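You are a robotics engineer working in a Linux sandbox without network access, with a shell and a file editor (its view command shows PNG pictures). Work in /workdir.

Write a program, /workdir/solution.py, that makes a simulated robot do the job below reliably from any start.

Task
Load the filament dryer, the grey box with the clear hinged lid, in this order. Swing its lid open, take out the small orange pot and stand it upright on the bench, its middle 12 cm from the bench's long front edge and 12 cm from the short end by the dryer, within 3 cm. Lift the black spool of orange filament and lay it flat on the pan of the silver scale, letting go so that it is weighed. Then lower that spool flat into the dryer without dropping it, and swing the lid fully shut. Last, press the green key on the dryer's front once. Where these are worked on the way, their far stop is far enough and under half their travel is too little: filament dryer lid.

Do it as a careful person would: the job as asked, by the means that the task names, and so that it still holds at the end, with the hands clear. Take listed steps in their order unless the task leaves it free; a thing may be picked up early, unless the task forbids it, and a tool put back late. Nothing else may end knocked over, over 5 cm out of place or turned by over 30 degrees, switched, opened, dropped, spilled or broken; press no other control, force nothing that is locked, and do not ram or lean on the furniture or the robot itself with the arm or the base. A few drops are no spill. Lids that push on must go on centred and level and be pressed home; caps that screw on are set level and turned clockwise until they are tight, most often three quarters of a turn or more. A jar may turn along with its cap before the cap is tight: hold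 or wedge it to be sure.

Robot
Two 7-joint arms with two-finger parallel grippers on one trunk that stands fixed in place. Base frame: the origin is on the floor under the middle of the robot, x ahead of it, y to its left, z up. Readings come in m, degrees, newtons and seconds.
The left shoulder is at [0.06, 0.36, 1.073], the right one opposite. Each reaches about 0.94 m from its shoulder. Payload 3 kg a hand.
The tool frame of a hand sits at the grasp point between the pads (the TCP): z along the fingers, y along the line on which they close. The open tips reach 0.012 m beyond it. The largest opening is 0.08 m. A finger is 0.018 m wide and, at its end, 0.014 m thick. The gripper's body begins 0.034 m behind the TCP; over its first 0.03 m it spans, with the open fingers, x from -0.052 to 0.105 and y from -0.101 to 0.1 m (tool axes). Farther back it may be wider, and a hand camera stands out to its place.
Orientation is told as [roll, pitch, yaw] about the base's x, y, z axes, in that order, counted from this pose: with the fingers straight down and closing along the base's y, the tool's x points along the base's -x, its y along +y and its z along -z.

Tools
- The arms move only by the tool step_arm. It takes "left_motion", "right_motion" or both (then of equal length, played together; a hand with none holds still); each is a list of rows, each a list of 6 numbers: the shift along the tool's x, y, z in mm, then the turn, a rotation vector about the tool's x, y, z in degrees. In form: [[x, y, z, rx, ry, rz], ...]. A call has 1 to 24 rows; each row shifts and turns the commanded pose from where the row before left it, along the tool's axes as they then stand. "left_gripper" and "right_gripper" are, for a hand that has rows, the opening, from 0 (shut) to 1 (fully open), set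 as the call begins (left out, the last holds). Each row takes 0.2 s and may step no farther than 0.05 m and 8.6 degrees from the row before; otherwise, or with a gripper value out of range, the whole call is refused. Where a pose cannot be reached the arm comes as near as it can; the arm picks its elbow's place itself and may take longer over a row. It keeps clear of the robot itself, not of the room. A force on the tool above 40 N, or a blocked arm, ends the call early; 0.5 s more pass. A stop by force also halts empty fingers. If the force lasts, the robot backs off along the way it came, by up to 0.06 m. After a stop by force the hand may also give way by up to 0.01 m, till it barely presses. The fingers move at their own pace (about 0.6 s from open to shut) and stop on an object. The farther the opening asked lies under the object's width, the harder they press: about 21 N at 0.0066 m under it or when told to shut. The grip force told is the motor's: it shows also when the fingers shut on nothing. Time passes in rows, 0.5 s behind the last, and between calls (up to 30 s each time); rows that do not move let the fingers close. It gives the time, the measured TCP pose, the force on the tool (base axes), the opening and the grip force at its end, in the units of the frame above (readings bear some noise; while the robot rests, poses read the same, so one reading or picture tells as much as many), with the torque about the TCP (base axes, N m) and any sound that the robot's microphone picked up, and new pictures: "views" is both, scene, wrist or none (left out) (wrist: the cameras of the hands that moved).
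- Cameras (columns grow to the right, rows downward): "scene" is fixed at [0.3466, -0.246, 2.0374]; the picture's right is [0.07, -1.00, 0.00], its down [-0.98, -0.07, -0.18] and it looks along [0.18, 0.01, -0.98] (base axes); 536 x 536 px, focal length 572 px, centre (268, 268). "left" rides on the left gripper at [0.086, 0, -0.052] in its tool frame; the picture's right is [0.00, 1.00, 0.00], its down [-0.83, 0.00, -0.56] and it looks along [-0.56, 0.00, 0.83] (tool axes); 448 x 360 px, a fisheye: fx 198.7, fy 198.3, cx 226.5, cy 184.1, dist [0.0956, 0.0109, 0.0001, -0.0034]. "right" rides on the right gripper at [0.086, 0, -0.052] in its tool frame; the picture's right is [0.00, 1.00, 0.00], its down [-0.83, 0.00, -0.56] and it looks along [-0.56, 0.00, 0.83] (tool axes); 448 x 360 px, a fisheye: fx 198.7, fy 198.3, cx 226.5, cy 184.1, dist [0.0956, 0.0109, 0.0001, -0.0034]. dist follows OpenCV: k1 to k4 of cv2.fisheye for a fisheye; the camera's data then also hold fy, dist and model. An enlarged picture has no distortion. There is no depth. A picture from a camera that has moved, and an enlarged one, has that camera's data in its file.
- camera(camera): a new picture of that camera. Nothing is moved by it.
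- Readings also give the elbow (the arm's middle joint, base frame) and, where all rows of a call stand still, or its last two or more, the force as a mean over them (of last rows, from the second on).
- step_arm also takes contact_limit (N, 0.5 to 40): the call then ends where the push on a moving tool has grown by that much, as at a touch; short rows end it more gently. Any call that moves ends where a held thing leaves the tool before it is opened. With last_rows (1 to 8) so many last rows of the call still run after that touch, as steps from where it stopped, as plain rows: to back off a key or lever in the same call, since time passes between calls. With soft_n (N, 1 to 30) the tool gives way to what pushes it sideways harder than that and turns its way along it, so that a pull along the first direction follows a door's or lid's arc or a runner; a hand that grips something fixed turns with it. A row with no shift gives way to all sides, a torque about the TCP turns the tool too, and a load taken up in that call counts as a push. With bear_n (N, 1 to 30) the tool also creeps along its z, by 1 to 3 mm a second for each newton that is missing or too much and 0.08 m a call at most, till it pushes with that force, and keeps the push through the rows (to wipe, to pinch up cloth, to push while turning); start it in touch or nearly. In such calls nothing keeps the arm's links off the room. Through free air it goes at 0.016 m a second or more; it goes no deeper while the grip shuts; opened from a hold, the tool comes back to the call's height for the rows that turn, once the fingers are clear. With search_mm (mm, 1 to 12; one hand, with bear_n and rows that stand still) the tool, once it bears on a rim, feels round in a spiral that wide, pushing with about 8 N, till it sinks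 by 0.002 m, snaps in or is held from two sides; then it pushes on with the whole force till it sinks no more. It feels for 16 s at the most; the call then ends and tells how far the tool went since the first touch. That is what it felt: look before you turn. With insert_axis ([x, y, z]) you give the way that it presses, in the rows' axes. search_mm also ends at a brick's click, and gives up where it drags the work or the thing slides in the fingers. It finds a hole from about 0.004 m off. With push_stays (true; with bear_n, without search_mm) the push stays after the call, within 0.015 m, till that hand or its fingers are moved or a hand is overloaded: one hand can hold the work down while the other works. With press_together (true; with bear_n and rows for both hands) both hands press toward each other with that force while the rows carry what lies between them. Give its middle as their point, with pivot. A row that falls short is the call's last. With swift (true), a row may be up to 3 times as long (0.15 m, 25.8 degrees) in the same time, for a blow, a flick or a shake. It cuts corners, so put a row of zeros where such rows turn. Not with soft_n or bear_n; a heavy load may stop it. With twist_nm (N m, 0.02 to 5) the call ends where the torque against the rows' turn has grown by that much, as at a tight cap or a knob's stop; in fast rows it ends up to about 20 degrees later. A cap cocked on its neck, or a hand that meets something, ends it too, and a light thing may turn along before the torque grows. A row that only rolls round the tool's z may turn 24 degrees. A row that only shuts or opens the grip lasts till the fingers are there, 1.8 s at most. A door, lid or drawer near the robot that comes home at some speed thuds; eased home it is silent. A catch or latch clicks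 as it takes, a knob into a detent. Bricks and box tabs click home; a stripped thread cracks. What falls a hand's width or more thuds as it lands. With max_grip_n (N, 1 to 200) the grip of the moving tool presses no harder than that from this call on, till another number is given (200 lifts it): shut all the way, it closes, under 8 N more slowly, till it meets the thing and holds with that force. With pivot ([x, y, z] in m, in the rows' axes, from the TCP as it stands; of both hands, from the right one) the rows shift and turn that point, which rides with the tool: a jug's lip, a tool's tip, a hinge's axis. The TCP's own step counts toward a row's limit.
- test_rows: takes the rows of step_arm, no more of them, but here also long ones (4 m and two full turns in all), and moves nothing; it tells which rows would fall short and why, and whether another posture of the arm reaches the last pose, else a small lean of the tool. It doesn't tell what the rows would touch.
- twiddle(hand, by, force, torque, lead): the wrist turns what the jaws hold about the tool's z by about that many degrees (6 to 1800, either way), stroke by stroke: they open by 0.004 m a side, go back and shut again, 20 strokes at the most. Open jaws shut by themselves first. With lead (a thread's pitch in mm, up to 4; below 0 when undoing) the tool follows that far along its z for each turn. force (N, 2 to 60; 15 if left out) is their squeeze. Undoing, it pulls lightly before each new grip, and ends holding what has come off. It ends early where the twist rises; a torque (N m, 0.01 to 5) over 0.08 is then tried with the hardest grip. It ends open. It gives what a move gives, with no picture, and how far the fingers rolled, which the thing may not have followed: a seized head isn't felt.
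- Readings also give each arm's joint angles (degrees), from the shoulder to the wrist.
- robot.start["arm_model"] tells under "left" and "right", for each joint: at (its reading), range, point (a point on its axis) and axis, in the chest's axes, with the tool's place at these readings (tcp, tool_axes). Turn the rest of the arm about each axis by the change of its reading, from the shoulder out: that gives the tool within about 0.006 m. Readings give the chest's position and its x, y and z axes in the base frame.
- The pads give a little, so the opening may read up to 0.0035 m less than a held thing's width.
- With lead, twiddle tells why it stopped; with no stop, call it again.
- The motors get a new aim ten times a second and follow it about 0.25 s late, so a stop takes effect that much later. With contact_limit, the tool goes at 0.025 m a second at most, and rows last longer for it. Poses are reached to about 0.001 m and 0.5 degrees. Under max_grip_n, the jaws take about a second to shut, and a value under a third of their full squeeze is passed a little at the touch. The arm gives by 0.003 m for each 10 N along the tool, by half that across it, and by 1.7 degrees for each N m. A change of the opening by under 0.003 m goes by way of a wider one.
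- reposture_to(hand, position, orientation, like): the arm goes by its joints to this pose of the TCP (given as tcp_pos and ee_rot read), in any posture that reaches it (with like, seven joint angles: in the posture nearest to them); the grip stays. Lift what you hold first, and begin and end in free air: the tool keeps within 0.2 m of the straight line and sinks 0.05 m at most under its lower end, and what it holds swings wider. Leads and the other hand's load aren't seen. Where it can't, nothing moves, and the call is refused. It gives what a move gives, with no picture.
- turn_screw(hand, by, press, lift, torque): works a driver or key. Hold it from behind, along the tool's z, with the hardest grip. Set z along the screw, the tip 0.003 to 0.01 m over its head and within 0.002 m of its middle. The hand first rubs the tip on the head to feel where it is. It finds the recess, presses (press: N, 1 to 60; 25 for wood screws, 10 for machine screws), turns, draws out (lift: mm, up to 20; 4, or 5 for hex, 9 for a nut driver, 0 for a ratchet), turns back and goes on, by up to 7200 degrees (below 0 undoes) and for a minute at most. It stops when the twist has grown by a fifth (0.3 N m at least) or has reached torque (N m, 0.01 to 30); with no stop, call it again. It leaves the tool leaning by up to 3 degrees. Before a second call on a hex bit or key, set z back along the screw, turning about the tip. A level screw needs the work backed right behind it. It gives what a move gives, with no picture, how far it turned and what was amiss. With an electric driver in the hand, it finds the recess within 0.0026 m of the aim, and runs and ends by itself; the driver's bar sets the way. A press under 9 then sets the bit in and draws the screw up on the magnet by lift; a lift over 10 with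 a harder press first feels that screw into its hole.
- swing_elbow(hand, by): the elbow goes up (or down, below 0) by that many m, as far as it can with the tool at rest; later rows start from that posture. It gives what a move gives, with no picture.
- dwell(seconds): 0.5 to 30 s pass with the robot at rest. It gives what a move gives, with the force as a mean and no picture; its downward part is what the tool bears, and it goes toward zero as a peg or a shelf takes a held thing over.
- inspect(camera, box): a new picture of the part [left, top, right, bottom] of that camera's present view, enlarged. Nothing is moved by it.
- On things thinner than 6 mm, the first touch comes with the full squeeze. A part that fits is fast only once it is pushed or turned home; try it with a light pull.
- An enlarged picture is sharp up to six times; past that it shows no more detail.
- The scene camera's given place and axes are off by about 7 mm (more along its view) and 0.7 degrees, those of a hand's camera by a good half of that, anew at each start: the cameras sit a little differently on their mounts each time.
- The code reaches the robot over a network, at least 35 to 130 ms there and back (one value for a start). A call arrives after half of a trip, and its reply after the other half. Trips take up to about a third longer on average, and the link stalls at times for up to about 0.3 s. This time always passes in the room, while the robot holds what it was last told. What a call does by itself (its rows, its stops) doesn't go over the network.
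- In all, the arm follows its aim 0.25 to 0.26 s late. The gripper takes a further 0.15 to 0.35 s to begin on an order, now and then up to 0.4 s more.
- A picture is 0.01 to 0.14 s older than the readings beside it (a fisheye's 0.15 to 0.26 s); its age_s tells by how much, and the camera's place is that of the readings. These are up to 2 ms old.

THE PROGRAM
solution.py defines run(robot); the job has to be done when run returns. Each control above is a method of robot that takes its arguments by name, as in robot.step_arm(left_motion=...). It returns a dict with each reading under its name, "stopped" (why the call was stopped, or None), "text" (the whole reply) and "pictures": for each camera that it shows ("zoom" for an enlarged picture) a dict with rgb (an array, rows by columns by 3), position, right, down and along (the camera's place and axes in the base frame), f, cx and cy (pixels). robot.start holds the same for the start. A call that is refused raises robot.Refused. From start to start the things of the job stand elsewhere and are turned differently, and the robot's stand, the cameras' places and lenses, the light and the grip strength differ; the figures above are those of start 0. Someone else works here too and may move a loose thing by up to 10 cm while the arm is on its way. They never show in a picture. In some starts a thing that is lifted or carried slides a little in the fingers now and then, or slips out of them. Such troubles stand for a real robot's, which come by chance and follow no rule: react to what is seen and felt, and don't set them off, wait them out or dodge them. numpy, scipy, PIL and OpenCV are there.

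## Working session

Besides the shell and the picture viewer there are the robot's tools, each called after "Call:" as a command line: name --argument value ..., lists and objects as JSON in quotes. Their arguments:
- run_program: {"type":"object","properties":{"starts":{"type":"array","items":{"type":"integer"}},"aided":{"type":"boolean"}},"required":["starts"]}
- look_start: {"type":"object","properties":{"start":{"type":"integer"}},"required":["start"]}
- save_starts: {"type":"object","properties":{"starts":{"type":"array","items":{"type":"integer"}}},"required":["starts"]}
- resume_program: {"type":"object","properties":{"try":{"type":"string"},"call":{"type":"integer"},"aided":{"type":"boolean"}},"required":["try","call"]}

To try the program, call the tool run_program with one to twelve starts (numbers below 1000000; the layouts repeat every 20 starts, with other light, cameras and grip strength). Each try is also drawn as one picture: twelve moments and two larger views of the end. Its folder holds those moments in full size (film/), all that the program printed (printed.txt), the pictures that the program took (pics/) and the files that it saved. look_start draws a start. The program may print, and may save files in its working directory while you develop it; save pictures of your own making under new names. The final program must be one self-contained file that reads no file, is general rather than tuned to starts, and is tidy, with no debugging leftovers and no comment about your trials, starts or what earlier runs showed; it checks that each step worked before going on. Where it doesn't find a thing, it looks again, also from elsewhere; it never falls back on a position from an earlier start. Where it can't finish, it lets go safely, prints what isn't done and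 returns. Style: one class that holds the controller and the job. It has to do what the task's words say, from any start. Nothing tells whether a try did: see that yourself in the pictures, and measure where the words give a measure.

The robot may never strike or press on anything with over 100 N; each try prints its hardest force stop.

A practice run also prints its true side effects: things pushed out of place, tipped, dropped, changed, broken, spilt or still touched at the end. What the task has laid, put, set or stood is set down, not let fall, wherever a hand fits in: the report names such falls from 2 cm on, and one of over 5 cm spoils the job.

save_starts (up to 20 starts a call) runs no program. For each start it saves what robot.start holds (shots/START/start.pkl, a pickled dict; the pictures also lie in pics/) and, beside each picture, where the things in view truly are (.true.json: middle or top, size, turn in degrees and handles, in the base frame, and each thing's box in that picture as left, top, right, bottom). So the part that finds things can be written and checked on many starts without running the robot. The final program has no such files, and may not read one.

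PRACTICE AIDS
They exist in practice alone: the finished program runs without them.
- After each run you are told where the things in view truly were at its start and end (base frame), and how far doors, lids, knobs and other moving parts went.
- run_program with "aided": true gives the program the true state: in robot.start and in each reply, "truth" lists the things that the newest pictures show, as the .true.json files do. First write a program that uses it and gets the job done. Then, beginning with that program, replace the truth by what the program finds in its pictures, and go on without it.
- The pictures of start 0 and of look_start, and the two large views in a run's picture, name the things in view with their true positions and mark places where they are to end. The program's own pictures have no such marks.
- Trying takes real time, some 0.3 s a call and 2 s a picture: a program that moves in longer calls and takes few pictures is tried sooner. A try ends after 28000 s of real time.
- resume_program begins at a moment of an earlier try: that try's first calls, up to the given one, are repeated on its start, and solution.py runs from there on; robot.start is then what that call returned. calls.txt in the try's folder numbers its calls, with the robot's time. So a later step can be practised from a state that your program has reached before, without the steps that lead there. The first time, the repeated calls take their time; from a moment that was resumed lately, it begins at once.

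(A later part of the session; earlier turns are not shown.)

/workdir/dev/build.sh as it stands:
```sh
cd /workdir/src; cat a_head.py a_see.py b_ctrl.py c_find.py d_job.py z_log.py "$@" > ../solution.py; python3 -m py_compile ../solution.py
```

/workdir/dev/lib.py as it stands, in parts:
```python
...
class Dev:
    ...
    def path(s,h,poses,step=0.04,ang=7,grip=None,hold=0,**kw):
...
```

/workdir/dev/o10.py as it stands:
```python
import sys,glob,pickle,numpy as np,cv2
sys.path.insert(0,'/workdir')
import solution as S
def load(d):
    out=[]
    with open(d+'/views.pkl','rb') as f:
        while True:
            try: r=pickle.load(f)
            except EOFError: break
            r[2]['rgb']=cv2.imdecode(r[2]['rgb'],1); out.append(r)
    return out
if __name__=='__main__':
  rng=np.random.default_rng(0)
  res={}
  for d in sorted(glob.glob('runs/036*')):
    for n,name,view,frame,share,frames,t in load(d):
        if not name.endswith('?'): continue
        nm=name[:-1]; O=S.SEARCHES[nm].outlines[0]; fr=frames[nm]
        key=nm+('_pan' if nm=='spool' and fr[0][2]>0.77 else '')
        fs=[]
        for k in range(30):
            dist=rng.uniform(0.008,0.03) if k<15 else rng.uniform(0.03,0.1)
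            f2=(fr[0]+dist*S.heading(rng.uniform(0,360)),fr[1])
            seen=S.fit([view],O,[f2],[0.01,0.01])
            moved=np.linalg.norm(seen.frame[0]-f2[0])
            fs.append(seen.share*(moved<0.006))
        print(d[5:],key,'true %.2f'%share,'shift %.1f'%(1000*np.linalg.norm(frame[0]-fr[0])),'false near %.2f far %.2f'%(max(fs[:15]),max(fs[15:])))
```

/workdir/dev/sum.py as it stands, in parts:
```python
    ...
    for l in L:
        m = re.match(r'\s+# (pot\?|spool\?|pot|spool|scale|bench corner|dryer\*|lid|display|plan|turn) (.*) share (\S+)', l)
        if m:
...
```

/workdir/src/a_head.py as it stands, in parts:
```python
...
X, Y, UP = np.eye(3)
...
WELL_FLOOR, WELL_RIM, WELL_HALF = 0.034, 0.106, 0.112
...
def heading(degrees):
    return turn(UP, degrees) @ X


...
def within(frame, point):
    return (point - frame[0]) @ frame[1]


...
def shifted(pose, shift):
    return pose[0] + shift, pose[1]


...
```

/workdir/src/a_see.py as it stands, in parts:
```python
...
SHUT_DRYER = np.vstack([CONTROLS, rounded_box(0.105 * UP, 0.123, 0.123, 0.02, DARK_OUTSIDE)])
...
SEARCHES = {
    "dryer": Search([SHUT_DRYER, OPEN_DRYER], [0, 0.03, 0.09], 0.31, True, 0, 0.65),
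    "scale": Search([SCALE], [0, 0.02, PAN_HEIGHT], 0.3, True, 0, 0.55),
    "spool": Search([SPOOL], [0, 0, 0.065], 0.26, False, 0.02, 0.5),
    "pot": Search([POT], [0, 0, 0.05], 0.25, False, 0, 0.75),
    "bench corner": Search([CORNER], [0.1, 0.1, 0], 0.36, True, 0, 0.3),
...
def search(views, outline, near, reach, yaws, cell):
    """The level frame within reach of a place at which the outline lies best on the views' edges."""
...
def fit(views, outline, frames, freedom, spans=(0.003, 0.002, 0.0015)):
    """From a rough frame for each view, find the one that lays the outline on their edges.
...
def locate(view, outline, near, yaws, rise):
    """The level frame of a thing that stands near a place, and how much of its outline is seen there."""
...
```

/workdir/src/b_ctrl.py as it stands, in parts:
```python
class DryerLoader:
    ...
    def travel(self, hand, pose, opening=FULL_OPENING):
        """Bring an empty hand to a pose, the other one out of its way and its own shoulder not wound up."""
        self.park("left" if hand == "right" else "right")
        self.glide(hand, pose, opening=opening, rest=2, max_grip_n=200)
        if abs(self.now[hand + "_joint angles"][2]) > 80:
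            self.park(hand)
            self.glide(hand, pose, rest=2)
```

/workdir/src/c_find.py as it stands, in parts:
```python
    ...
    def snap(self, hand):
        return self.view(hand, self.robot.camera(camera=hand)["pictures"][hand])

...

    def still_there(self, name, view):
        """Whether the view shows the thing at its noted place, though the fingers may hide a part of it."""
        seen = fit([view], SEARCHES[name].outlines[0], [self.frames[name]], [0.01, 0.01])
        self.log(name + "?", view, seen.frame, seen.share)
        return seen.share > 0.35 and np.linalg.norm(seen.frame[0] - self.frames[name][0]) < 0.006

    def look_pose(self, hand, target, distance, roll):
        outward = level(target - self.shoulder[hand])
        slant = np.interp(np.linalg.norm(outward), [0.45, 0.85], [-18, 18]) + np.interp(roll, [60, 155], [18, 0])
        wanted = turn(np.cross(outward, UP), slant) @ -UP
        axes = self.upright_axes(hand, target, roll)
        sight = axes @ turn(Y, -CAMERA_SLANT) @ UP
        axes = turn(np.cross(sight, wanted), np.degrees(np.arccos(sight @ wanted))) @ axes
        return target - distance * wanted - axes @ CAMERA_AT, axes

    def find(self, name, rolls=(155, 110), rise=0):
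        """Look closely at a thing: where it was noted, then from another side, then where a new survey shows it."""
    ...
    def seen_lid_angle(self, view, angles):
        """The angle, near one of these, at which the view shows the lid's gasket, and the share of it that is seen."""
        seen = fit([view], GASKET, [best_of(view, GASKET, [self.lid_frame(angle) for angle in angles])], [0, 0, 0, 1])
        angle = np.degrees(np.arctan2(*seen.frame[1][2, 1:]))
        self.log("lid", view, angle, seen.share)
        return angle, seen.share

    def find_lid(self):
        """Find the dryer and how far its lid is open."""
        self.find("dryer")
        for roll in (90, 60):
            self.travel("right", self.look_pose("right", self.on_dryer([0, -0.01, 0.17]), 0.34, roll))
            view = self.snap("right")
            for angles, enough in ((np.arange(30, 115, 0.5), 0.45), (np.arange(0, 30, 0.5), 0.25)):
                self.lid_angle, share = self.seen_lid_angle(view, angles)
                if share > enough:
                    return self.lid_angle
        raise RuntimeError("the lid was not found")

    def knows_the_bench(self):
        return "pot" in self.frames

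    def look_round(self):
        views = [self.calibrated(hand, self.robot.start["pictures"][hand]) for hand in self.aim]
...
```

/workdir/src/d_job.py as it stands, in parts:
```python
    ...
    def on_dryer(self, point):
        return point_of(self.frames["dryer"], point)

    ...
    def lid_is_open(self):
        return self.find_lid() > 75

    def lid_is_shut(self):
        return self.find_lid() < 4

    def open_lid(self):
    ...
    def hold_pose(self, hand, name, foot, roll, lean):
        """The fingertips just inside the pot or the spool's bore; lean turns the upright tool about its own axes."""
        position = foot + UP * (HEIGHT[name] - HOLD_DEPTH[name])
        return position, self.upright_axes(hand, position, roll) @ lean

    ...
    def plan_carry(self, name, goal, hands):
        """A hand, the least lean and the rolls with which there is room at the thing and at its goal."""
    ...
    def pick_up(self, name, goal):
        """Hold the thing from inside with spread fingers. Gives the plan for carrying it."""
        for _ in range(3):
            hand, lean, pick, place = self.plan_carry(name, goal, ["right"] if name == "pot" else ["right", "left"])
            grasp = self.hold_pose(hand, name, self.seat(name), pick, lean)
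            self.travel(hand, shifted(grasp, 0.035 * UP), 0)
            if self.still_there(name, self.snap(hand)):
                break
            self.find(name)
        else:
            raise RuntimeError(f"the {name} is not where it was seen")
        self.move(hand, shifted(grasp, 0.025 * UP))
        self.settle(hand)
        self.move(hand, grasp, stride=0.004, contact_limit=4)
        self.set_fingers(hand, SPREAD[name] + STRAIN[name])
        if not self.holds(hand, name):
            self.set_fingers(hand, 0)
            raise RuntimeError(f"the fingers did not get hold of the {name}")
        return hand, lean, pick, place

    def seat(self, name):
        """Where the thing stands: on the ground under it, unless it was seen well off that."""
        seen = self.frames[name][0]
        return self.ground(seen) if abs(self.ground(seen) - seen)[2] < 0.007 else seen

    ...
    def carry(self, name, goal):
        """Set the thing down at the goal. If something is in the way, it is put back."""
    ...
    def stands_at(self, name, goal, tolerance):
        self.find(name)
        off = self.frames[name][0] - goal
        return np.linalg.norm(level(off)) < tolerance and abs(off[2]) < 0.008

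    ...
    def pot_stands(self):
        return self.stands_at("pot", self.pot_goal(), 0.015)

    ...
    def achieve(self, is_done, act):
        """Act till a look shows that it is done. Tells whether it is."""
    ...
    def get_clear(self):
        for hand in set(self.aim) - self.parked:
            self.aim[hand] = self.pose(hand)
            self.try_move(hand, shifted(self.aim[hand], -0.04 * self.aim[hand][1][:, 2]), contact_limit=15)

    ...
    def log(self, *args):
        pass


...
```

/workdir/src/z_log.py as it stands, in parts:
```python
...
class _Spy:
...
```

View /workdir/dev/o.png

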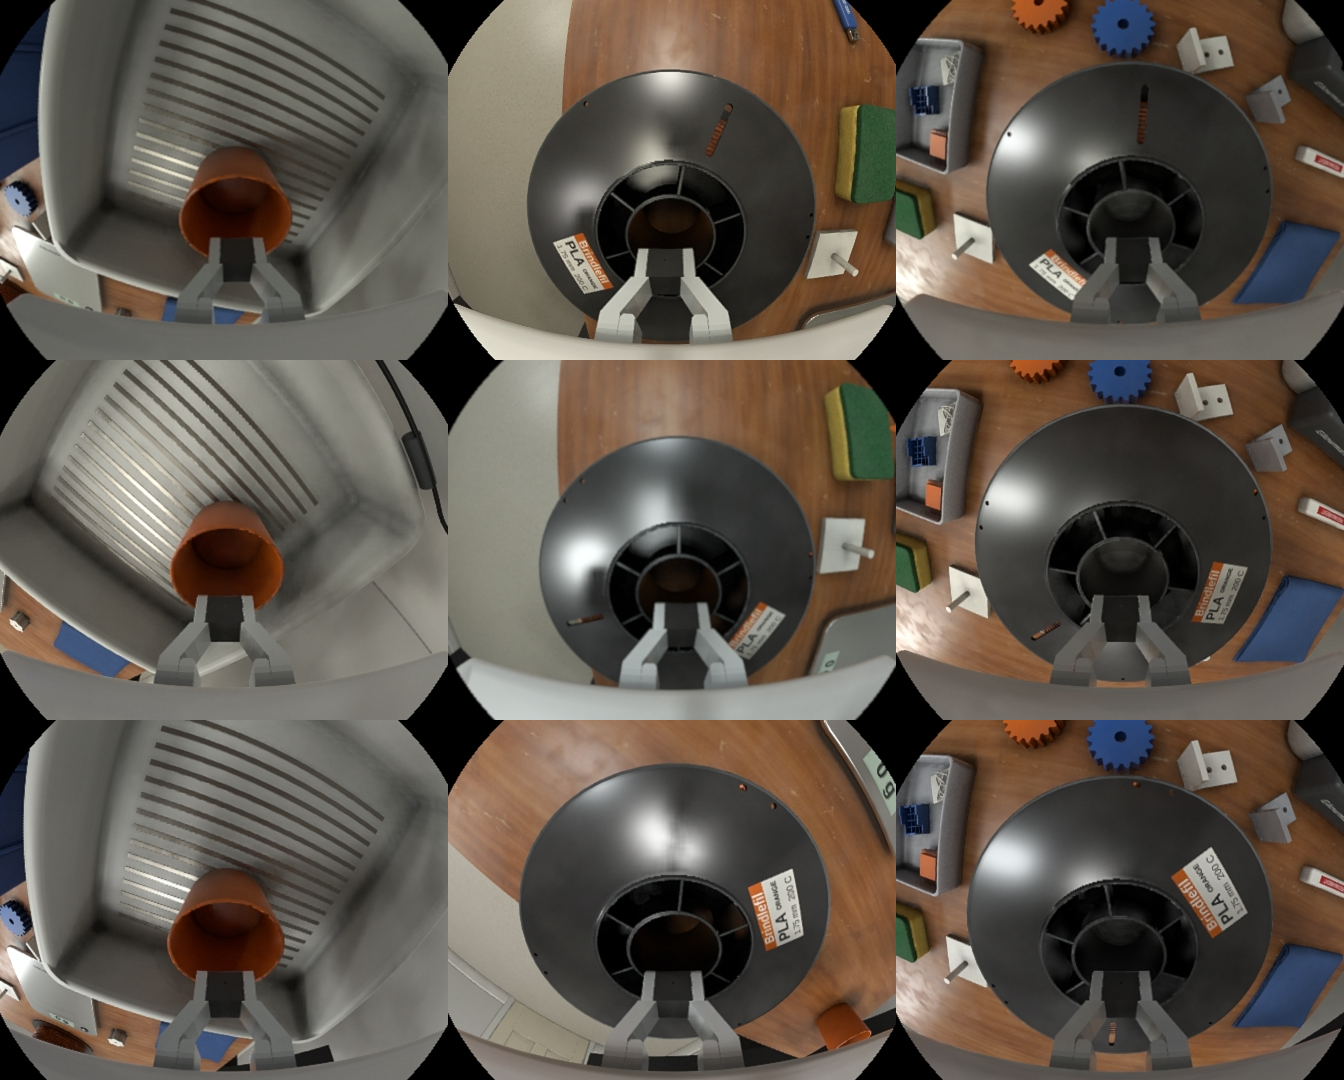

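```bash
cd /workdir; cat > dev/o12.py <<'EOF'
import sys; sys.path.insert(0,'dev')
from o10 import *
import time
rng=np.random.default_rng(0)
for d in sorted(glob.glob('runs/036*')):
    for n,name,view,frame,share,frames,t in load(d):
        if not name.endswith('?'): continue
        nm=name[:-1]; O=S.SEARCHES[nm].outlines[0]; fr=frames[nm]
        key=nm+('_pan' if nm=='spool' and fr[0][2]>0.77 else '')
        out=[]; t0=time.time()
        for k in range(5):
            near=fr[0]+(0 if k==0 else rng.uniform(0.01,0.1))*S.heading(rng.uniform(0,360))
            seen=S.locate(view,O,near,[0],0)
            o,_=S.search([view],O,near,0.12,[0],0.002)
            out.append('%.1f(%.2f)/%.1f'%(1000*np.linalg.norm(seen.frame[0]-fr[0]),seen.share,1000*np.linalg.norm(o-fr[0])))
        print(d[5:],key,*out,'%.2fs'%((time.time()-t0)/5))
EOF
python3 dev/o12.py | sort -k2,2 -s
```

```text
036_start14 pot 0.7(0.81)/0.0 0.6(0.81)/1.1 20.1(0.47)/0.7 0.7(0.79)/0.8 0.7(0.81)/1.0 0.05s
036_start21 pot 18.5(0.56)/0.0 0.6(0.80)/0.1 0.6(0.81)/1.2 18.8(0.54)/0.2 18.7(0.55)/1.5 0.04s
036_start22 pot 1.2(0.67)/2.0 1.2(0.68)/1.3 1.2(0.66)/1.1 1.3(0.66)/2.3 1.2(0.68)/1.1 0.04s
036_start24 pot 0.8(0.77)/0.0 0.7(0.74)/1.2 0.8(0.76)/1.3 0.8(0.76)/0.9 0.8(0.74)/0.7 0.04s
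036_start26 pot 1.0(0.66)/0.0 0.9(0.67)/1.1 1.0(0.66)/0.5 1.0(0.65)/0.8 1.0(0.66)/1.3 0.04s
036_start27 pot 0.8(0.82)/0.0 0.8(0.81)/0.7 0.8(0.81)/0.6 0.8(0.82)/0.8 0.8(0.82)/0.8 0.04s
036_start28 pot 0.5(0.70)/0.0 0.5(0.70)/1.4 0.5(0.70)/0.9 0.5(0.70)/0.6 0.5(0.70)/0.9 0.04s
036_start30 pot 0.4(0.81)/2.0 0.4(0.81)/1.8 0.4(0.81)/1.8 0.4(0.81)/1.9 0.4(0.81)/1.6 0.04s
036_start31 pot 1.4(0.77)/0.0 1.4(0.76)/1.3 1.4(0.77)/0.0 1.4(0.76)/2.0 1.4(0.77)/0.9 0.04s
036_start32 pot 0.7(0.64)/0.0 0.7(0.66)/0.5 0.7(0.65)/1.0 0.7(0.65)/0.3 0.7(0.65)/1.8 0.03s
036_start14 spool 2.6(0.64)/2.8 2.6(0.64)/1.5 2.6(0.63)/2.1 2.6(0.64)/3.2 2.6(0.64)/1.4 0.10s
036_start21 spool 2.2(0.79)/0.0 2.2(0.79)/2.3 2.2(0.79)/2.6 2.2(0.79)/0.4 2.2(0.79)/2.0 0.08s
036_start22 spool 0.6(0.63)/0.0 0.6(0.63)/0.8 0.6(0.63)/0.1 0.6(0.63)/0.4 0.6(0.64)/0.6 0.07s
036_start24 spool 1.4(0.73)/0.0 1.4(0.73)/1.2 1.4(0.73)/1.2 1.4(0.74)/1.6 1.4(0.74)/1.1 0.07s
036_start26 spool 0.9(0.76)/0.0 0.9(0.75)/0.9 1.3(0.75)/1.3 0.9(0.75)/1.1 0.9(0.75)/0.8 0.07s
036_start27 spool 2.2(0.76)/2.0 2.2(0.76)/2.0 2.2(0.76)/1.5 2.2(0.76)/1.6 2.2(0.76)/1.7 0.08s
036_start28 spool 2.4(0.64)/2.0 2.4(0.64)/3.0 2.4(0.63)/2.5 2.4(0.64)/2.1 2.4(0.64)/3.4 0.08s
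036_start30 spool 0.9(0.78)/0.0 0.9(0.77)/1.5 0.9(0.78)/0.6 0.9(0.78)/1.0 0.9(0.78)/1.1 0.07s
036_start31 spool 0.6(0.73)/2.0 0.6(0.72)/2.6 0.5(0.73)/0.8 0.7(0.73)/2.3 0.7(0.73)/1.7 0.07s
036_start32 spool 0.7(0.69)/2.0 0.7(0.70)/2.1 0.7(0.70)/0.8 0.7(0.69)/1.6 0.7(0.70)/1.0 0.07s
036_start14 spool_pan 1.6(0.38)/2.0 1.9(0.44)/2.8 1.2(0.38)/2.5 1.6(0.37)/3.2 1.6(0.41)/3.7 0.09s
036_start21 spool_pan 0.7(0.46)/2.0 0.6(0.45)/1.9 0.7(0.46)/1.5 0.8(0.47)/2.7 0.6(0.45)/1.1 0.08s
036_start22 spool_pan 1.1(0.44)/2.8 1.1(0.43)/2.8 1.0(0.43)/1.5 1.2(0.44)/1.6 1.2(0.46)/1.6 0.07s
036_start24 spool_pan 0.9(0.42)/2.8 0.9(0.41)/2.3 1.5(0.42)/1.1 0.9(0.41)/2.0 0.9(0.41)/3.0 0.07s
036_start26 spool_pan 1.2(0.42)/2.8 1.5(0.44)/2.9 1.6(0.45)/3.2 1.4(0.44)/2.1 1.5(0.44)/2.5 0.08s
036_start27 spool_pan 1.5(0.54)/2.8 1.5(0.54)/2.3 1.6(0.54)/2.5 1.5(0.54)/2.2 1.5(0.55)/2.2 0.08s
036_start28 spool_pan 1.0(0.43)/2.0 0.9(0.43)/1.9 1.2(0.47)/2.1 1.1(0.44)/2.2 0.9(0.43)/1.8 0.08s
036_start30 spool_pan 1.6(0.52)/2.8 1.6(0.54)/2.3 1.6(0.53)/2.0 1.7(0.55)/2.4 1.6(0.53)/2.4 0.07s
036_start31 spool_pan 1.8(0.40)/2.8 2.1(0.45)/3.2 1.7(0.40)/3.1 1.8(0.41)/2.8 2.5(0.43)/2.7 0.07s
036_start32 spool_pan 1.0(0.45)/2.8 0.9(0.45)/1.6 0.9(0.46)/1.5 0.9(0.45)/2.6 1.0(0.45)/2.5 0.07s
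```

```bash
cd /workdir; cat > dev/o13.py <<'EOF'
import sys; sys.path.insert(0,'dev')
from o10 import *
G=S.SHUT_DRYER[len(S.CONTROLS):]
for d in sorted(glob.glob('runs/'+sys.argv[1]+'*')):
    R=load(d); out=[]
    for i,(n,name,view,frame,share,frames,t) in enumerate(R):
        if name=='dryer' and R[i+1][1]=='dryer' and R[i+1][0]==n:
            best=max(R[i],R[i+1],key=lambda r:r[4])
            g=S.fit([view],G,[best[3]],[0.001,0.001]).share
            out.append('%.2f/%.2f[%.2f]'%(share,R[i+1][4],g))
        if name=='lid': out.append('L%.0f:%.2f'%(frame,share))
    print(d[9:],*out)
EOF
python3 dev/o13.py 036; grep -h '# dryer ' runs/035*/log.txt | awk '{print $NF}' | paste - - | sort | uniq -c | awk '{printf "%s/%s ", $2,$3}'
```

```text
0.48/0.84 0.48/0.85 0.48/0.86 0.53/0.76 0.53/0.84 0.53/0.85 0.54/0.85 0.55/0.85 0.56/0.88 0.58/0.85 0.59/0.87 0.60/0.87 0.61/0.88 0.61/0.89 0.62/0.84 0.67/0.87 0.68/0.72 0.69/0.88 0.72/0.77 0.76/0.80 0.77/0.83 0.83/0.84 0.91/0.76 0.92/0.72 0.92/0.73 0.93/0.77 0.93/0.79 0.93/0.80 0.94/0.68 0.94/0.69 0.94/0.70 0.94/0.85 0.95/0.69 0.95/0.74 0.95/0.88 0.96/0.79 0.96/0.83 0.97/0.70 0.97/0.80 Traceback (most recent call last):
  File "/workdir/dev/o13.py", line 7, in <module>
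    if name=='dryer' and R[i+1][1]=='dryer' and R[i+1][0]==n:
                         ~^^^^^
IndexError: list index out of range
```

```bash
cd /workdir; sed -i "s/if name=='dryer' and R\[i+1\]/if name=='dryer' and i+1<len(R) and R[i+1]/" dev/o13.py; python3 dev/o13.py 036
```

```text
start14 0.93/0.77[0.97] 0.76/0.82[0.67] 0.93/0.80[0.95] L30:0.18 L0:0.35 0.55/0.86[0.72] L85:0.74 0.54/0.87[0.71] L85:0.78 0.55/0.87[0.70] L85:0.76 0.53/0.87[0.71] L85:0.79 L85:0.70 0.93/0.78[0.96] L30:0.10 L0:0.35 0.93/0.80[0.96] 0.97/0.83[0.96]
start21 0.94/0.85[0.96] 0.93/0.76[0.95] 0.95/0.76[0.97] L30:0.19 L-0:0.32 0.62/0.87[0.83] L85:0.82 0.59/0.88[0.78] L85:0.83 0.61/0.88[0.79] L85:0.83 0.53/0.86[0.87] L85:0.82 L84:0.67 0.93/0.78[0.95] L31:0.13 L-0:0.31 0.94/0.84[0.96] 0.99/0.76[0.98]
start22 0.96/0.88[0.97] 0.91/0.66[0.95] 0.97/0.76[0.97] L30:0.23 L0:0.41 0.59/0.86[0.73] L85:0.81 0.55/0.82[0.79] L85:0.79 0.57/0.88[0.75] L85:0.78 0.62/0.87[0.85] L85:0.84 L84:0.67 0.96/0.78[0.97] L30:0.13 L-0:0.36 0.95/0.82[0.97] 0.98/0.78[0.97]
start24 0.96/0.78[0.98] 0.93/0.74[0.94] 0.95/0.76[0.97] L30:0.17 L1:0.36 0.55/0.78[0.68] L84:0.84 0.63/0.79[0.79] L85:0.76 0.56/0.79[0.68] L85:0.82 0.59/0.79[0.78] L84:0.81 L84:0.63 0.96/0.76[0.97] L30:0.08 L1:0.36 0.94/0.73[0.97] 0.98/0.82[0.97]
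start26 0.95/0.86[0.97] 0.84/0.64[0.77] 0.95/0.75[0.98] L30:0.23 L-0:0.37 0.61/0.83[0.90] L85:0.82 0.66/0.84[0.93] L85:0.82 0.47/0.83[0.93] L85:0.84 0.61/0.82[0.92] L85:0.83 L85:0.59 0.95/0.73[0.97] L30:0.16 L-1:0.30 0.95/0.73[0.97] 0.99/0.74[0.97]
start27 0.96/0.85[0.96] 0.79/0.72[0.80] 0.97/0.73[0.97] L31:0.16 L0:0.42 0.70/0.90[0.87] L84:0.81 0.63/0.90[0.90] L84:0.82 0.65/0.88[0.89] L84:0.81 0.64/0.89[0.90] L84:0.80 L83:0.59 0.96/0.73[0.96] L30:0.13 L0:0.47 0.98/0.70[0.97] 0.98/0.76[0.96]
start28 0.93/0.84[0.95] 0.70/0.82[0.81] 0.94/0.75[0.97] L32:0.18 L0:0.35 0.52/0.82[0.66] L85:0.79 0.53/0.84[0.67] L85:0.77 0.55/0.85[0.70] L85:0.80 0.58/0.85[0.70] L85:0.82 L84:0.72 0.94/0.74[0.97] L40:0.12 L1:0.34 0.94/0.74[0.97] 0.98/0.80[0.97]
start30 0.95/0.87[0.97] 0.77/0.85[0.71] 0.95/0.69[0.97] L32:0.17 L1:0.43 0.67/0.87[0.88] L85:0.81 0.60/0.87[0.90] L85:0.82 0.67/0.87[0.88] L85:0.83 0.56/0.87[0.90] L85:0.80 L84:0.67 0.95/0.71[0.98] L30:0.11 L1:0.37 0.95/0.71[0.97] 0.98/0.78[0.97]
start31 0.92/0.79[0.92] 0.90/0.75[0.91] 0.90/0.76[0.91] L30:0.19 L-0:0.25 0.60/0.87[0.58] L85:0.56 0.60/0.87[0.66] L85:0.66 0.60/0.87[0.55] L85:0.49 0.61/0.88[0.62] L85:0.70 L84:0.61 0.89/0.80[0.90] L30:0.10 L0:0.33 0.90/0.77[0.90] 0.95/0.83[0.94]
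start32 0.92/0.84[0.93] 0.92/0.71[0.92] 0.93/0.74[0.94] L31:0.16 L-0:0.34 0.59/0.89[0.74] L85:0.77 0.61/0.90[0.82] L85:0.70 0.61/0.90[0.80] L85:0.82 0.61/0.90[0.82] L85:0.79 L85:0.60 0.92/0.73[0.95] L30:0.11 L-0:0.34 0.93/0.73[0.93] 0.97/0.79[0.95]
```

```bash
cd /workdir; python3 - <<'EOF'
p='src/c_find.py'; s=open(p).read()
old=s[s.index("    def still_there"):s.index("    def look_pose")]
s=s.replace(old,'''    def still_there(self, name, view):
        """Whether the view shows the thing at its noted place, though the fingers may hide a part of it."""
        noted = self.frames[name][0]
        seen, _ = search([view], SEARCHES[name].outlines[0], noted, 0.12, [0], 0.002)
        self.log(name + "?", view, (seen, _), np.linalg.norm(seen - noted) * 100)
        return np.linalg.norm(seen - noted) < 0.007

''')
old=s[s.index("    def find_lid"):s.index("    def knows_the_bench")]
s=s.replace(old,'''    def find_lid(self):
        """Find the dryer and how far its lid is open: from above if it is shut, else from the side."""
        view = self.find("dryer")
        self.log("shut", None, 0, fit([view], SHUT_DRYER, [self.frames["dryer"]], [0.01, 0.01]).share)
        if fit([view], SHUT_DRYER, [self.frames["dryer"]], [0.01, 0.01]).share > 0.84:
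            return 0.0
        for roll in (90, 60):
            self.travel("right", self.look_pose("right", self.on_dryer([0, -0.01, 0.17]), 0.34, roll))
            view = self.snap("right")
            for angles, enough in ((np.arange(30, 115, 0.5), 0.36), (np.arange(0, 30, 0.5), 0.25)):
                angle, share = self.seen_lid_angle(view, angles)
                if share > enough:
                    return angle
        raise RuntimeError("the lid was not found")

''')
open(p,'w').write(s)
p='src/d_job.py'; s=open(p).read()
s=s.replace('''        return self.find_lid() > 75
''','''        self.lid_angle = self.find_lid()
        return self.lid_angle > 75
''').replace('''        return self.find_lid() < 4
''','''        self.lid_angle = self.find_lid()
        return self.lid_angle < 4
''')
s=s.replace('''        for _ in range(3):
            hand, lean, pick, place = self.plan_carry(name, goal, ["right"] if name == "pot" else ["right", "left"])
            grasp = self.hold_pose(hand, name, self.seat(name), pick, lean)
            self.travel(hand, shifted(grasp, 0.035 * UP), 0)
            if self.still_there(name, self.snap(hand)):
                break
            self.find(name)
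''','''        seen_twice = False
        for _ in range(3):
            hand, lean, pick, place = self.plan_carry(name, goal, ["right"] if name == "pot" else ["right", "left"])
            grasp = self.hold_pose(hand, name, self.seat(name), pick, lean)
            self.travel(hand, shifted(grasp, 0.035 * UP), 0)
            if seen_twice or self.still_there(name, self.snap(hand)):
                break
            seen_twice = self.stands_at(name, self.frames[name][0], 0.004)
''')
open(p,'w').write(s)
EOF
sed -i 's/|display|plan|turn)/|display|plan|turn|shut)/' dev/sum.py
bash dev/build.sh; cat > dev/o14.py <<'EOF'
import sys; sys.path.insert(0,'dev')
from o10 import *
for d in sorted(glob.glob('runs/'+sys.argv[1]+'*')):
    R=load(d); out=[]
    for i,(n,name,view,frame,share,frames,t) in enumerate(R):
        if name=='dryer' and i+1<len(R) and R[i+1][1]=='dryer' and R[i+1][0]==n:
            best=max(R[i],R[i+1],key=lambda r:r[4])
            g=S.fit([view],S.SHUT_DRYER,[best[3]],[0.01,0.01]).share
            out.append('%.2f'%(g))
        if name=='lid': out.append('L%.0f'%(frame))
    print(d[9:],*out)
EOF
python3 dev/o14.py 036
```

```text
start14 0.93 0.78 0.92 L30 L0 0.52 L85 0.53 L85 0.53 L85 0.52 L85 L85 0.93 L30 L0 0.93 0.97
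start21 0.94 0.93 0.95 L30 L-0 0.56 L85 0.54 L85 0.54 L85 0.56 L85 L84 0.93 L31 L-0 0.94 0.99
start22 0.96 0.92 0.97 L30 L0 0.53 L85 0.54 L85 0.53 L85 0.54 L85 L84 0.96 L30 L-0 0.95 0.98
start24 0.96 0.93 0.96 L30 L1 0.53 L84 0.53 L85 0.53 L85 0.53 L84 L84 0.96 L30 L1 0.94 0.98
start26 0.95 0.83 0.95 L30 L-0 0.60 L85 0.64 L85 0.64 L85 0.62 L85 L85 0.95 L30 L-1 0.95 0.99
start27 0.96 0.81 0.97 L31 L0 0.70 L84 0.69 L84 0.70 L84 0.69 L84 L83 0.96 L30 L0 0.98 0.98
start28 0.93 0.87 0.94 L32 L0 0.53 L85 0.54 L85 0.53 L85 0.53 L85 L84 0.94 L40 L1 0.94 0.99
start30 0.95 0.72 0.94 L32 L1 0.63 L85 0.64 L85 0.67 L85 0.62 L85 L84 0.95 L30 L1 0.95 0.98
start31 0.92 0.89 0.90 L30 L-0 0.60 L85 0.60 L85 0.57 L85 0.59 L85 L84 0.89 L30 L0 0.90 0.95
start32 0.92 0.92 0.92 L31 L-0 0.54 L85 0.54 L85 0.55 L85 0.55 L85 L85 0.92 L30 L-0 0.93 0.97
```

```bash
cd /workdir; sed -i 's/\[0.01, 0.01\]).share > 0.84/[0.01, 0.01]).share > 0.82/' src/c_find.py; cat > dev/e50.py <<'EOF'


def run(robot):
    s=DryerLoader(_Spy(robot))
    k=int(abs(robot.start['right_tcp_pos'][0])*1e4+abs(robot.start['left_tcp_pos'][1])*1e4)
    assert s.achieve(s.knows_the_bench,s.look_round) and s.achieve(s.lid_is_open,s.open_lid)
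    P=[(0,-0.065),(0.07,-0.035),(-0.07,-0.035),(0.072,0.072),(-0.072,0.072),(0.04,-0.06),(-0.04,-0.06),(0.072,0.02),(-0.072,0.02),(0,0.075)]
    s.pot_stands()
    for i in range(3):
        p=P[(k+3*i)%len(P)]; goal=s.on_dryer([*p,WELL_FLOOR])
        try: s.carry('pot',goal)
        except Exception as e: print('put',p,repr(e)); s.get_clear()
        s.frames['pot']=s.on_dryer(WELL_FLOOR*UP),np.eye(3)
        s.find('pot'); print(p,'is at',within(s.frames['dryer'],s.frames['pot'][0]).round(3))
        print('out',s.achieve(s.pot_stands,s.stand_pot))
EOF
bash dev/build.sh ../dev/e50.py
```

```text
(no output)
```

Call:
run_program --starts '[1,9,29,2,4,3]' --aided true

```text
start 1: the program crashed; ended at 233 s after 99 calls; force stops 0; side effects: none; picture: runs/047_start1/film.png
truly, at the start (base frame, m): filament dryer lid middle [0.901, -0.434, 0.879], turned to -0.0 degrees (shut 0.0, open 100.0); printed desiccant pot middle [0.877, -0.41, 0.824], turned -135.0 degrees; bench front strip top [1.004, 0.552, 0.76], turned -135.0 degrees; part-used orange filament spool middle [0.62, 0.18, 0.792], turned -155.0 degrees; kitchen scale pan top [0.819, -0.041, 0.778], turned -135.0 degrees; filament dryer well top [0.905, -0.438, 0.794], turned -135.0 degrees; filament dryer key middle [0.752, -0.387, 0.823], slid to -0.0 (shut 0.0, open 0.003)
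truly, at the end (base frame, m): filament dryer lid middle [0.996, -0.529, 1.0], turned to 84.8 degrees (shut 0.0, open 100.0); printed desiccant pot middle [0.41, -0.026, 0.79], turned -118.0 degrees; bench front strip top [1.004, 0.552, 0.76], turned -135.0 degrees; part-used orange filament spool middle [0.62, 0.18, 0.792], turned -155.0 degrees; kitchen scale pan top [0.819, -0.041, 0.778], turned -135.0 degrees; filament dryer well top [0.905, -0.438, 0.794], turned -135.0 degrees; filament dryer key middle [0.752, -0.387, 0.823], slid to -0.0 (shut 0.0, open 0.003); marker pen cap middle [0.703, -0.33, 0.769], turned 51.0 degrees; marker pen middle [0.737, -0.287, 0.769], turned 51.0 degrees; cleaning cloth middle [0.587, -0.212, 0.763], its own corners [[0.58, -0.104, 0.761], [0.575, -0.109, 0.763], [0.579, -0.111, 0.764], [0.583, -0.111, 0.766]], 27% lying open; printed bracket middle [0.845, -0.223, 0.78], turned -84.0 degrees; filament dryer middle [0.891, -0.424, 0.812], turned -135.0 degrees; printed knob middle [0.658, -0.064, 0.772], turned -33.0 degrees; printed bracket middle [0.909, -0.173, 0.78], turned -101.0 degrees; kitchen scale tare button middle [0.706, -0.006, 0.779], slid to -0.0 (shut 0.0, open 0.002); kitchen scale middle [0.806, -0.028, 0.769], turned -135.0 degrees
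truly, parts that move: filament dryer lid turns from 0 (shut) to 100 (open) degrees: -0 at the start, -0 to 84.8 on the way, 84.8 at the end; filament dryer key slides from 0 (shut) to 3 (open) mm: -0 at the start, -0 to -0 on the way, -0 at the end; kitchen scale tare button slides from 0 (shut) to 2 (open) mm: -0 at the start, -0 to -0 on the way, -0 at the end
(-0.072, 0.02) is at [-0.072  0.022  0.034]
out True
put (0.07, -0.035) RuntimeError("the pot cannot be carried to its place within the arms' reach")
Traceback (most recent call last):
  File "solution.py", line 1003, in run
    s.find('pot'); print(p,'is at',within(s.frames['dryer'],s.frames['pot'][0]).round(3))
    ~~~~~~^^^^^^^
  File "solution.py", line 569, in find
    raise RuntimeError(f"the {name} was not found")
RuntimeError: the pot was not found

start 9: the program crashed; ended at 310 s after 136 calls; force stops 0; side effects: none; picture: runs/047_start9/film.png
truly, at the start (base frame, m): filament dryer lid middle [0.901, -0.505, 0.879], turned to -0.0 degrees (shut 0.0, open 100.0); printed desiccant pot middle [0.877, -0.481, 0.824], turned -135.0 degrees; bench front strip top [1.004, 0.481, 0.76], turned -135.0 degrees; part-used orange filament spool middle [0.705, 0.214, 0.792], turned -162.0 degrees; kitchen scale pan top [0.819, -0.112, 0.778], turned -135.0 degrees; filament dryer well top [0.905, -0.509, 0.794], turned -135.0 degrees; filament dryer key middle [0.752, -0.457, 0.823], slid to -0.0 (shut 0.0, open 0.003)
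truly, at the end (base frame, m): filament dryer lid middle [0.995, -0.599, 1.0], turned to 84.2 degrees (shut 0.0, open 100.0); printed desiccant pot middle [0.413, -0.103, 0.79], turned -103.0 degrees; bench front strip top [1.004, 0.481, 0.76], turned -135.0 degrees; part-used orange filament spool middle [0.705, 0.214, 0.792], turned -162.0 degrees; kitchen scale pan top [0.819, -0.112, 0.778], turned -135.0 degrees; filament dryer well top [0.905, -0.509, 0.794], turned -135.0 degrees; filament dryer key middle [0.752, -0.457, 0.823], slid to -0.0 (shut 0.0, open 0.003); marker pen cap middle [0.703, -0.4, 0.769], turned 51.0 degrees; marker pen middle [0.737, -0.358, 0.769], turned 51.0 degrees; cleaning cloth middle [0.587, -0.283, 0.763], its own corners [[0.58, -0.175, 0.761], [0.575, -0.179, 0.763], [0.579, -0.181, 0.764], [0.583, -0.182, 0.766]], 27% lying open; printed bracket middle [0.845, -0.293, 0.78], turned -84.0 degrees; filament dryer middle [0.891, -0.495, 0.812], turned -135.0 degrees; printed knob middle [0.658, -0.134, 0.772], turned -33.0 degrees; printed bracket middle [0.909, -0.244, 0.78], turned -101.0 degrees; kitchen scale tare button middle [0.706, -0.077, 0.779], slid to -0.0 (shut 0.0, open 0.002); kitchen scale middle [0.806, -0.099, 0.769], turned -135.0 degrees
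truly, parts that move: filament dryer lid turns from 0 (shut) to 100 (open) degrees: -0 at the start, -0 to 84.2 on the way, 84.2 at the end; filament dryer key slides from 0 (shut) to 3 (open) mm: -0 at the start, -0 to -0 on the way, -0 at the end; kitchen scale tare button slides from 0 (shut) to 2 (open) mm: -0 at the start, -0 to -0 on the way, -0 at the end
put (0.07, -0.035) RuntimeError("the pot cannot be carried to its place within the arms' reach")
(0.07, -0.035) is at [0.    0.041 0.034]
out True
(-0.072, 0.072) is at [-0.073  0.072  0.034]
out True
put (0.072, 0.02) RuntimeError('the fingers did not get hold of the pot')
Traceback (most recent call last):
  File "solution.py", line 1003, in run
    s.find('pot'); print(p,'is at',within(s.frames['dryer'],s.frames['pot'][0]).round(3))
    ~~~~~~^^^^^^^
  File "solution.py", line 569, in find
    raise RuntimeError(f"the {name} was not found")
RuntimeError: the pot was not found

start 29: the program crashed; ended at 252 s after 105 calls; force stops 0; side effects: none; picture: runs/047_start29/film.png
truly, at the start (base frame, m): filament dryer lid middle [0.901, -0.505, 0.879], turned to -0.0 degrees (shut 0.0, open 100.0); printed desiccant pot middle [0.877, -0.481, 0.824], turned -135.0 degrees; bench front strip top [1.004, 0.481, 0.76], turned -135.0 degrees; part-used orange filament spool middle [0.705, 0.214, 0.792], turned -162.0 degrees; kitchen scale pan top [0.819, -0.112, 0.778], turned -135.0 degrees; filament dryer well top [0.905, -0.509, 0.794], turned -135.0 degrees
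truly, at the end (base frame, m): filament dryer lid middle [0.996, -0.6, 1.0], turned to 84.6 degrees (shut 0.0, open 100.0); printed desiccant pot middle [0.409, -0.102, 0.79], turned -78.0 degrees; bench front strip top [1.004, 0.481, 0.76], turned -135.0 degrees; part-used orange filament spool middle [0.705, 0.214, 0.792], turned -162.0 degrees; kitchen scale pan top [0.819, -0.112, 0.778], turned -135.0 degrees; filament dryer well top [0.905, -0.509, 0.794], turned -135.0 degrees; filament dryer key middle [0.752, -0.457, 0.823], slid to -0.0 (shut 0.0, open 0.003); printed bracket middle [0.845, -0.293, 0.78], turned -84.0 degrees; marker pen middle [0.737, -0.358, 0.769], turned 51.0 degrees; marker pen cap middle [0.703, -0.4, 0.769], turned 51.0 degrees; printed bracket middle [0.909, -0.244, 0.78], turned -101.0 degrees; filament dryer middle [0.891, -0.495, 0.812], turned -135.0 degrees; printed gear middle [0.962, -0.184, 0.768], turned -118.0 degrees; kitchen scale middle [0.806, -0.099, 0.769], turned -135.0 degrees; cleaning cloth middle [0.587, -0.283, 0.763], its own corners [[0.58, -0.175, 0.761], [0.575, -0.179, 0.763], [0.579, -0.181, 0.764], [0.583, -0.182, 0.766]], 27% lying open; printed knob middle [0.658, -0.134, 0.772], turned -33.0 degrees
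truly, parts that move: filament dryer lid turns from 0 (shut) to 100 (open) degrees: -0 at the start, -0 to 84.6 on the way, 84.6 at the end; filament dryer key slides from 0 (shut) to 3 (open) mm: -0 at the start, -0 to -0 on the way, -0 at the end; kitchen scale tare button slides from 0 (shut) to 2 (open) mm: -0 at the start, -0 to -0 on the way, -0 at the end
(0.072, 0.072) is at [0.072 0.071 0.034]
out True
put (-0.04, -0.06) RuntimeError('the fingers did not get hold of the pot')
Traceback (most recent call last):
  File "solution.py", line 1003, in run
    s.find('pot'); print(p,'is at',within(s.frames['dryer'],s.frames['pot'][0]).round(3))
    ~~~~~~^^^^^^^
  File "solution.py", line 569, in find
    raise RuntimeError(f"the {name} was not found")
RuntimeError: the pot was not found

start 2: the program crashed; ended at 277 s after 126 calls; force stops 0; side effects: none; picture: runs/047_start2/film.png
truly, at the start (base frame, m): filament dryer lid middle [0.901, -0.434, 0.879], turned to -0.0 degrees (shut 0.0, open 100.0); printed desiccant pot middle [0.877, -0.41, 0.824], turned -135.0 degrees; bench front strip top [1.004, 0.552, 0.76], turned -135.0 degrees; part-used orange filament spool middle [0.633, 0.22, 0.792], turned 21.0 degrees; kitchen scale pan top [0.819, -0.041, 0.778], turned -135.0 degrees; filament dryer well top [0.905, -0.438, 0.794], turned -135.0 degrees; filament dryer key middle [0.752, -0.387, 0.823], slid to -0.0 (shut 0.0, open 0.003)
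truly, at the end (base frame, m): filament dryer lid middle [0.995, -0.528, 1.0], turned to 84.3 degrees (shut 0.0, open 100.0); printed desiccant pot middle [0.41, -0.028, 0.79], turned -118.0 degrees; bench front strip top [1.004, 0.552, 0.76], turned -135.0 degrees; part-used orange filament spool middle [0.633, 0.22, 0.792], turned 21.0 degrees; kitchen scale pan top [0.819, -0.041, 0.778], turned -135.0 degrees; filament dryer well top [0.905, -0.438, 0.794], turned -135.0 degrees; filament dryer key middle [0.752, -0.387, 0.823], slid to -0.0 (shut 0.0, open 0.003); marker pen middle [0.737, -0.287, 0.769], turned 51.0 degrees; marker pen cap middle [0.703, -0.329, 0.769], turned 51.0 degrees; printed bracket middle [0.845, -0.223, 0.78], turned -84.0 degrees; cleaning cloth middle [0.587, -0.212, 0.763], its own corners [[0.58, -0.104, 0.761], [0.575, -0.109, 0.763], [0.579, -0.111, 0.764], [0.583, -0.111, 0.766]], 27% lying open; printed knob middle [0.658, -0.064, 0.772], turned -33.0 degrees; printed bracket middle [0.909, -0.173, 0.78], turned -101.0 degrees; filament dryer middle [0.891, -0.424, 0.812], turned -135.0 degrees; kitchen scale middle [0.806, -0.028, 0.769], turned -135.0 degrees; kitchen scale tare button middle [0.706, -0.006, 0.779], slid to -0.0 (shut 0.0, open 0.002)
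truly, parts that move: filament dryer lid turns from 0 (shut) to 100 (open) degrees: -0 at the start, -0 to 84.3 on the way, 84.3 at the end; filament dryer key slides from 0 (shut) to 3 (open) mm: -0 at the start, -0 to -0 on the way, -0 at the end; kitchen scale tare button slides from 0 (shut) to 2 (open) mm: -0 at the start, -0 to -0 on the way, -0 at the end
put (0.04, -0.06) RuntimeError("the pot cannot be carried to its place within the arms' reach")
(0.04, -0.06) is at [0.001 0.04  0.034]
out True
(-0.072, 0.02) is at [-0.072  0.021  0.034]
out True
put (0.07, -0.035) RuntimeError("the pot cannot be carried to its place within the arms' reach")
Traceback (most recent call last):
  File "solution.py", line 1003, in run
    s.find('pot'); print(p,'is at',within(s.frames['dryer'],s.frames['pot'][0]).round(3))
    ~~~~~~^^^^^^^
  File "solution.py", line 569, in find
    raise RuntimeError(f"the {name} was not found")
RuntimeError: the pot was not found

start 4: the program ran to its end; ended at 419 s after 174 calls; force stops 0; side effects: none; picture: runs/047_start4/film.png
truly, at the start (base frame, m): filament dryer lid middle [0.866, -0.47, 0.879], turned to -0.0 degrees (shut 0.0, open 100.0); printed desiccant pot middle [0.842, -0.445, 0.824], turned -135.0 degrees; bench front strip top [0.969, 0.516, 0.76], turned -135.0 degrees; part-used orange filament spool middle [0.601, 0.157, 0.792], turned 134.0 degrees; kitchen scale pan top [0.783, -0.076, 0.778], turned -135.0 degrees; filament dryer well top [0.87, -0.474, 0.794], turned -135.0 degrees; filament dryer key middle [0.716, -0.422, 0.823], slid to -0.0 (shut 0.0, open 0.003)
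truly, at the end (base frame, m): filament dryer lid middle [0.96, -0.564, 1.0], turned to 84.1 degrees (shut 0.0, open 100.0); printed desiccant pot middle [0.375, -0.058, 0.79], turned -7.0 degrees; bench front strip top [0.969, 0.516, 0.76], turned -135.0 degrees; part-used orange filament spool middle [0.601, 0.157, 0.792], turned 134.0 degrees; kitchen scale pan top [0.783, -0.076, 0.778], turned -135.0 degrees; filament dryer well top [0.87, -0.474, 0.794], turned -135.0 degrees; filament dryer key middle [0.716, -0.422, 0.823], slid to -0.0 (shut 0.0, open 0.003); printed knob middle [0.622, -0.099, 0.772], turned -33.0 degrees; cleaning cloth middle [0.552, -0.247, 0.763], its own corners [[0.545, -0.14, 0.761], [0.54, -0.144, 0.763], [0.543, -0.146, 0.764], [0.548, -0.147, 0.766]], 27% lying open; kitchen scale tare button middle [0.671, -0.042, 0.779], slid to -0.0 (shut 0.0, open 0.002)
truly, parts that move: filament dryer lid turns from 0 (shut) to 100 (open) degrees: -0 at the start, -0 to 84.1 on the way, 84.1 at the end; filament dryer key slides from 0 (shut) to 3 (open) mm: -0 at the start, -0 to -0 on the way, -0 at the end; kitchen scale tare button slides from 0 (shut) to 2 (open) mm: -0 at the start, -0 to -0 on the way, -0 at the end
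(-0.04, -0.06) is at [-0.041 -0.07   0.034]
out True
(0, 0.075) is at [0.001 0.076 0.034]
out True
(-0.07, -0.035) is at [-0.068 -0.029  0.034]
out True

start 3: the program ran to its end; ended at 352 s after 147 calls; force stops 0; side effects: none; picture: runs/047_start3/film.png
truly, at the start (base frame, m): filament dryer lid middle [0.901, -0.434, 0.879], turned to -0.0 degrees (shut 0.0, open 100.0); printed desiccant pot middle [0.877, -0.41, 0.824], turned -135.0 degrees; bench front strip top [1.004, 0.552, 0.76], turned -135.0 degrees; part-used orange filament spool middle [0.667, 0.3, 0.792], turned -45.0 degrees; kitchen scale pan top [0.819, -0.041, 0.778], turned -135.0 degrees; filament dryer well top [0.905, -0.438, 0.794], turned -135.0 degrees
truly, at the end (base frame, m): filament dryer lid middle [0.996, -0.529, 1.0], turned to 84.6 degrees (shut 0.0, open 100.0); printed desiccant pot middle [0.41, -0.027, 0.79], turned -122.0 degrees; bench front strip top [1.004, 0.552, 0.76], turned -135.0 degrees; part-used orange filament spool middle [0.667, 0.3, 0.792], turned -45.0 degrees; kitchen scale pan top [0.819, -0.041, 0.778], turned -135.0 degrees; filament dryer well top [0.905, -0.438, 0.794], turned -135.0 degrees; printed knob middle [0.658, -0.064, 0.772], turned -33.0 degrees; cleaning cloth middle [0.587, -0.212, 0.763], its own corners [[0.58, -0.104, 0.761], [0.575, -0.109, 0.763], [0.579, -0.111, 0.764], [0.583, -0.111, 0.766]], 27% lying open; kitchen scale tare button middle [0.706, -0.006, 0.779], slid to -0.0 (shut 0.0, open 0.002)
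truly, parts that move: filament dryer lid turns from 0 (shut) to 100 (open) degrees: -0 at the start, -0 to 84.6 on the way, 84.6 at the end; filament dryer key slides from 0 (shut) to 3 (open) mm: -0 at the start, -0 to -0 on the way, -0 at the end; kitchen scale tare button slides from 0 (shut) to 2 (open) mm: -0 at the start, -0 to -0 on the way, -0 at the end
put (-0.04, -0.06) RuntimeError("the pot cannot be carried to its place within the arms' reach")
(-0.04, -0.06) is at [0.    0.041 0.034]
out True
(0, 0.075) is at [-0.     0.076  0.034]
out True
(-0.07, -0.035) is at [-0.07  -0.036  0.034]
out True
```

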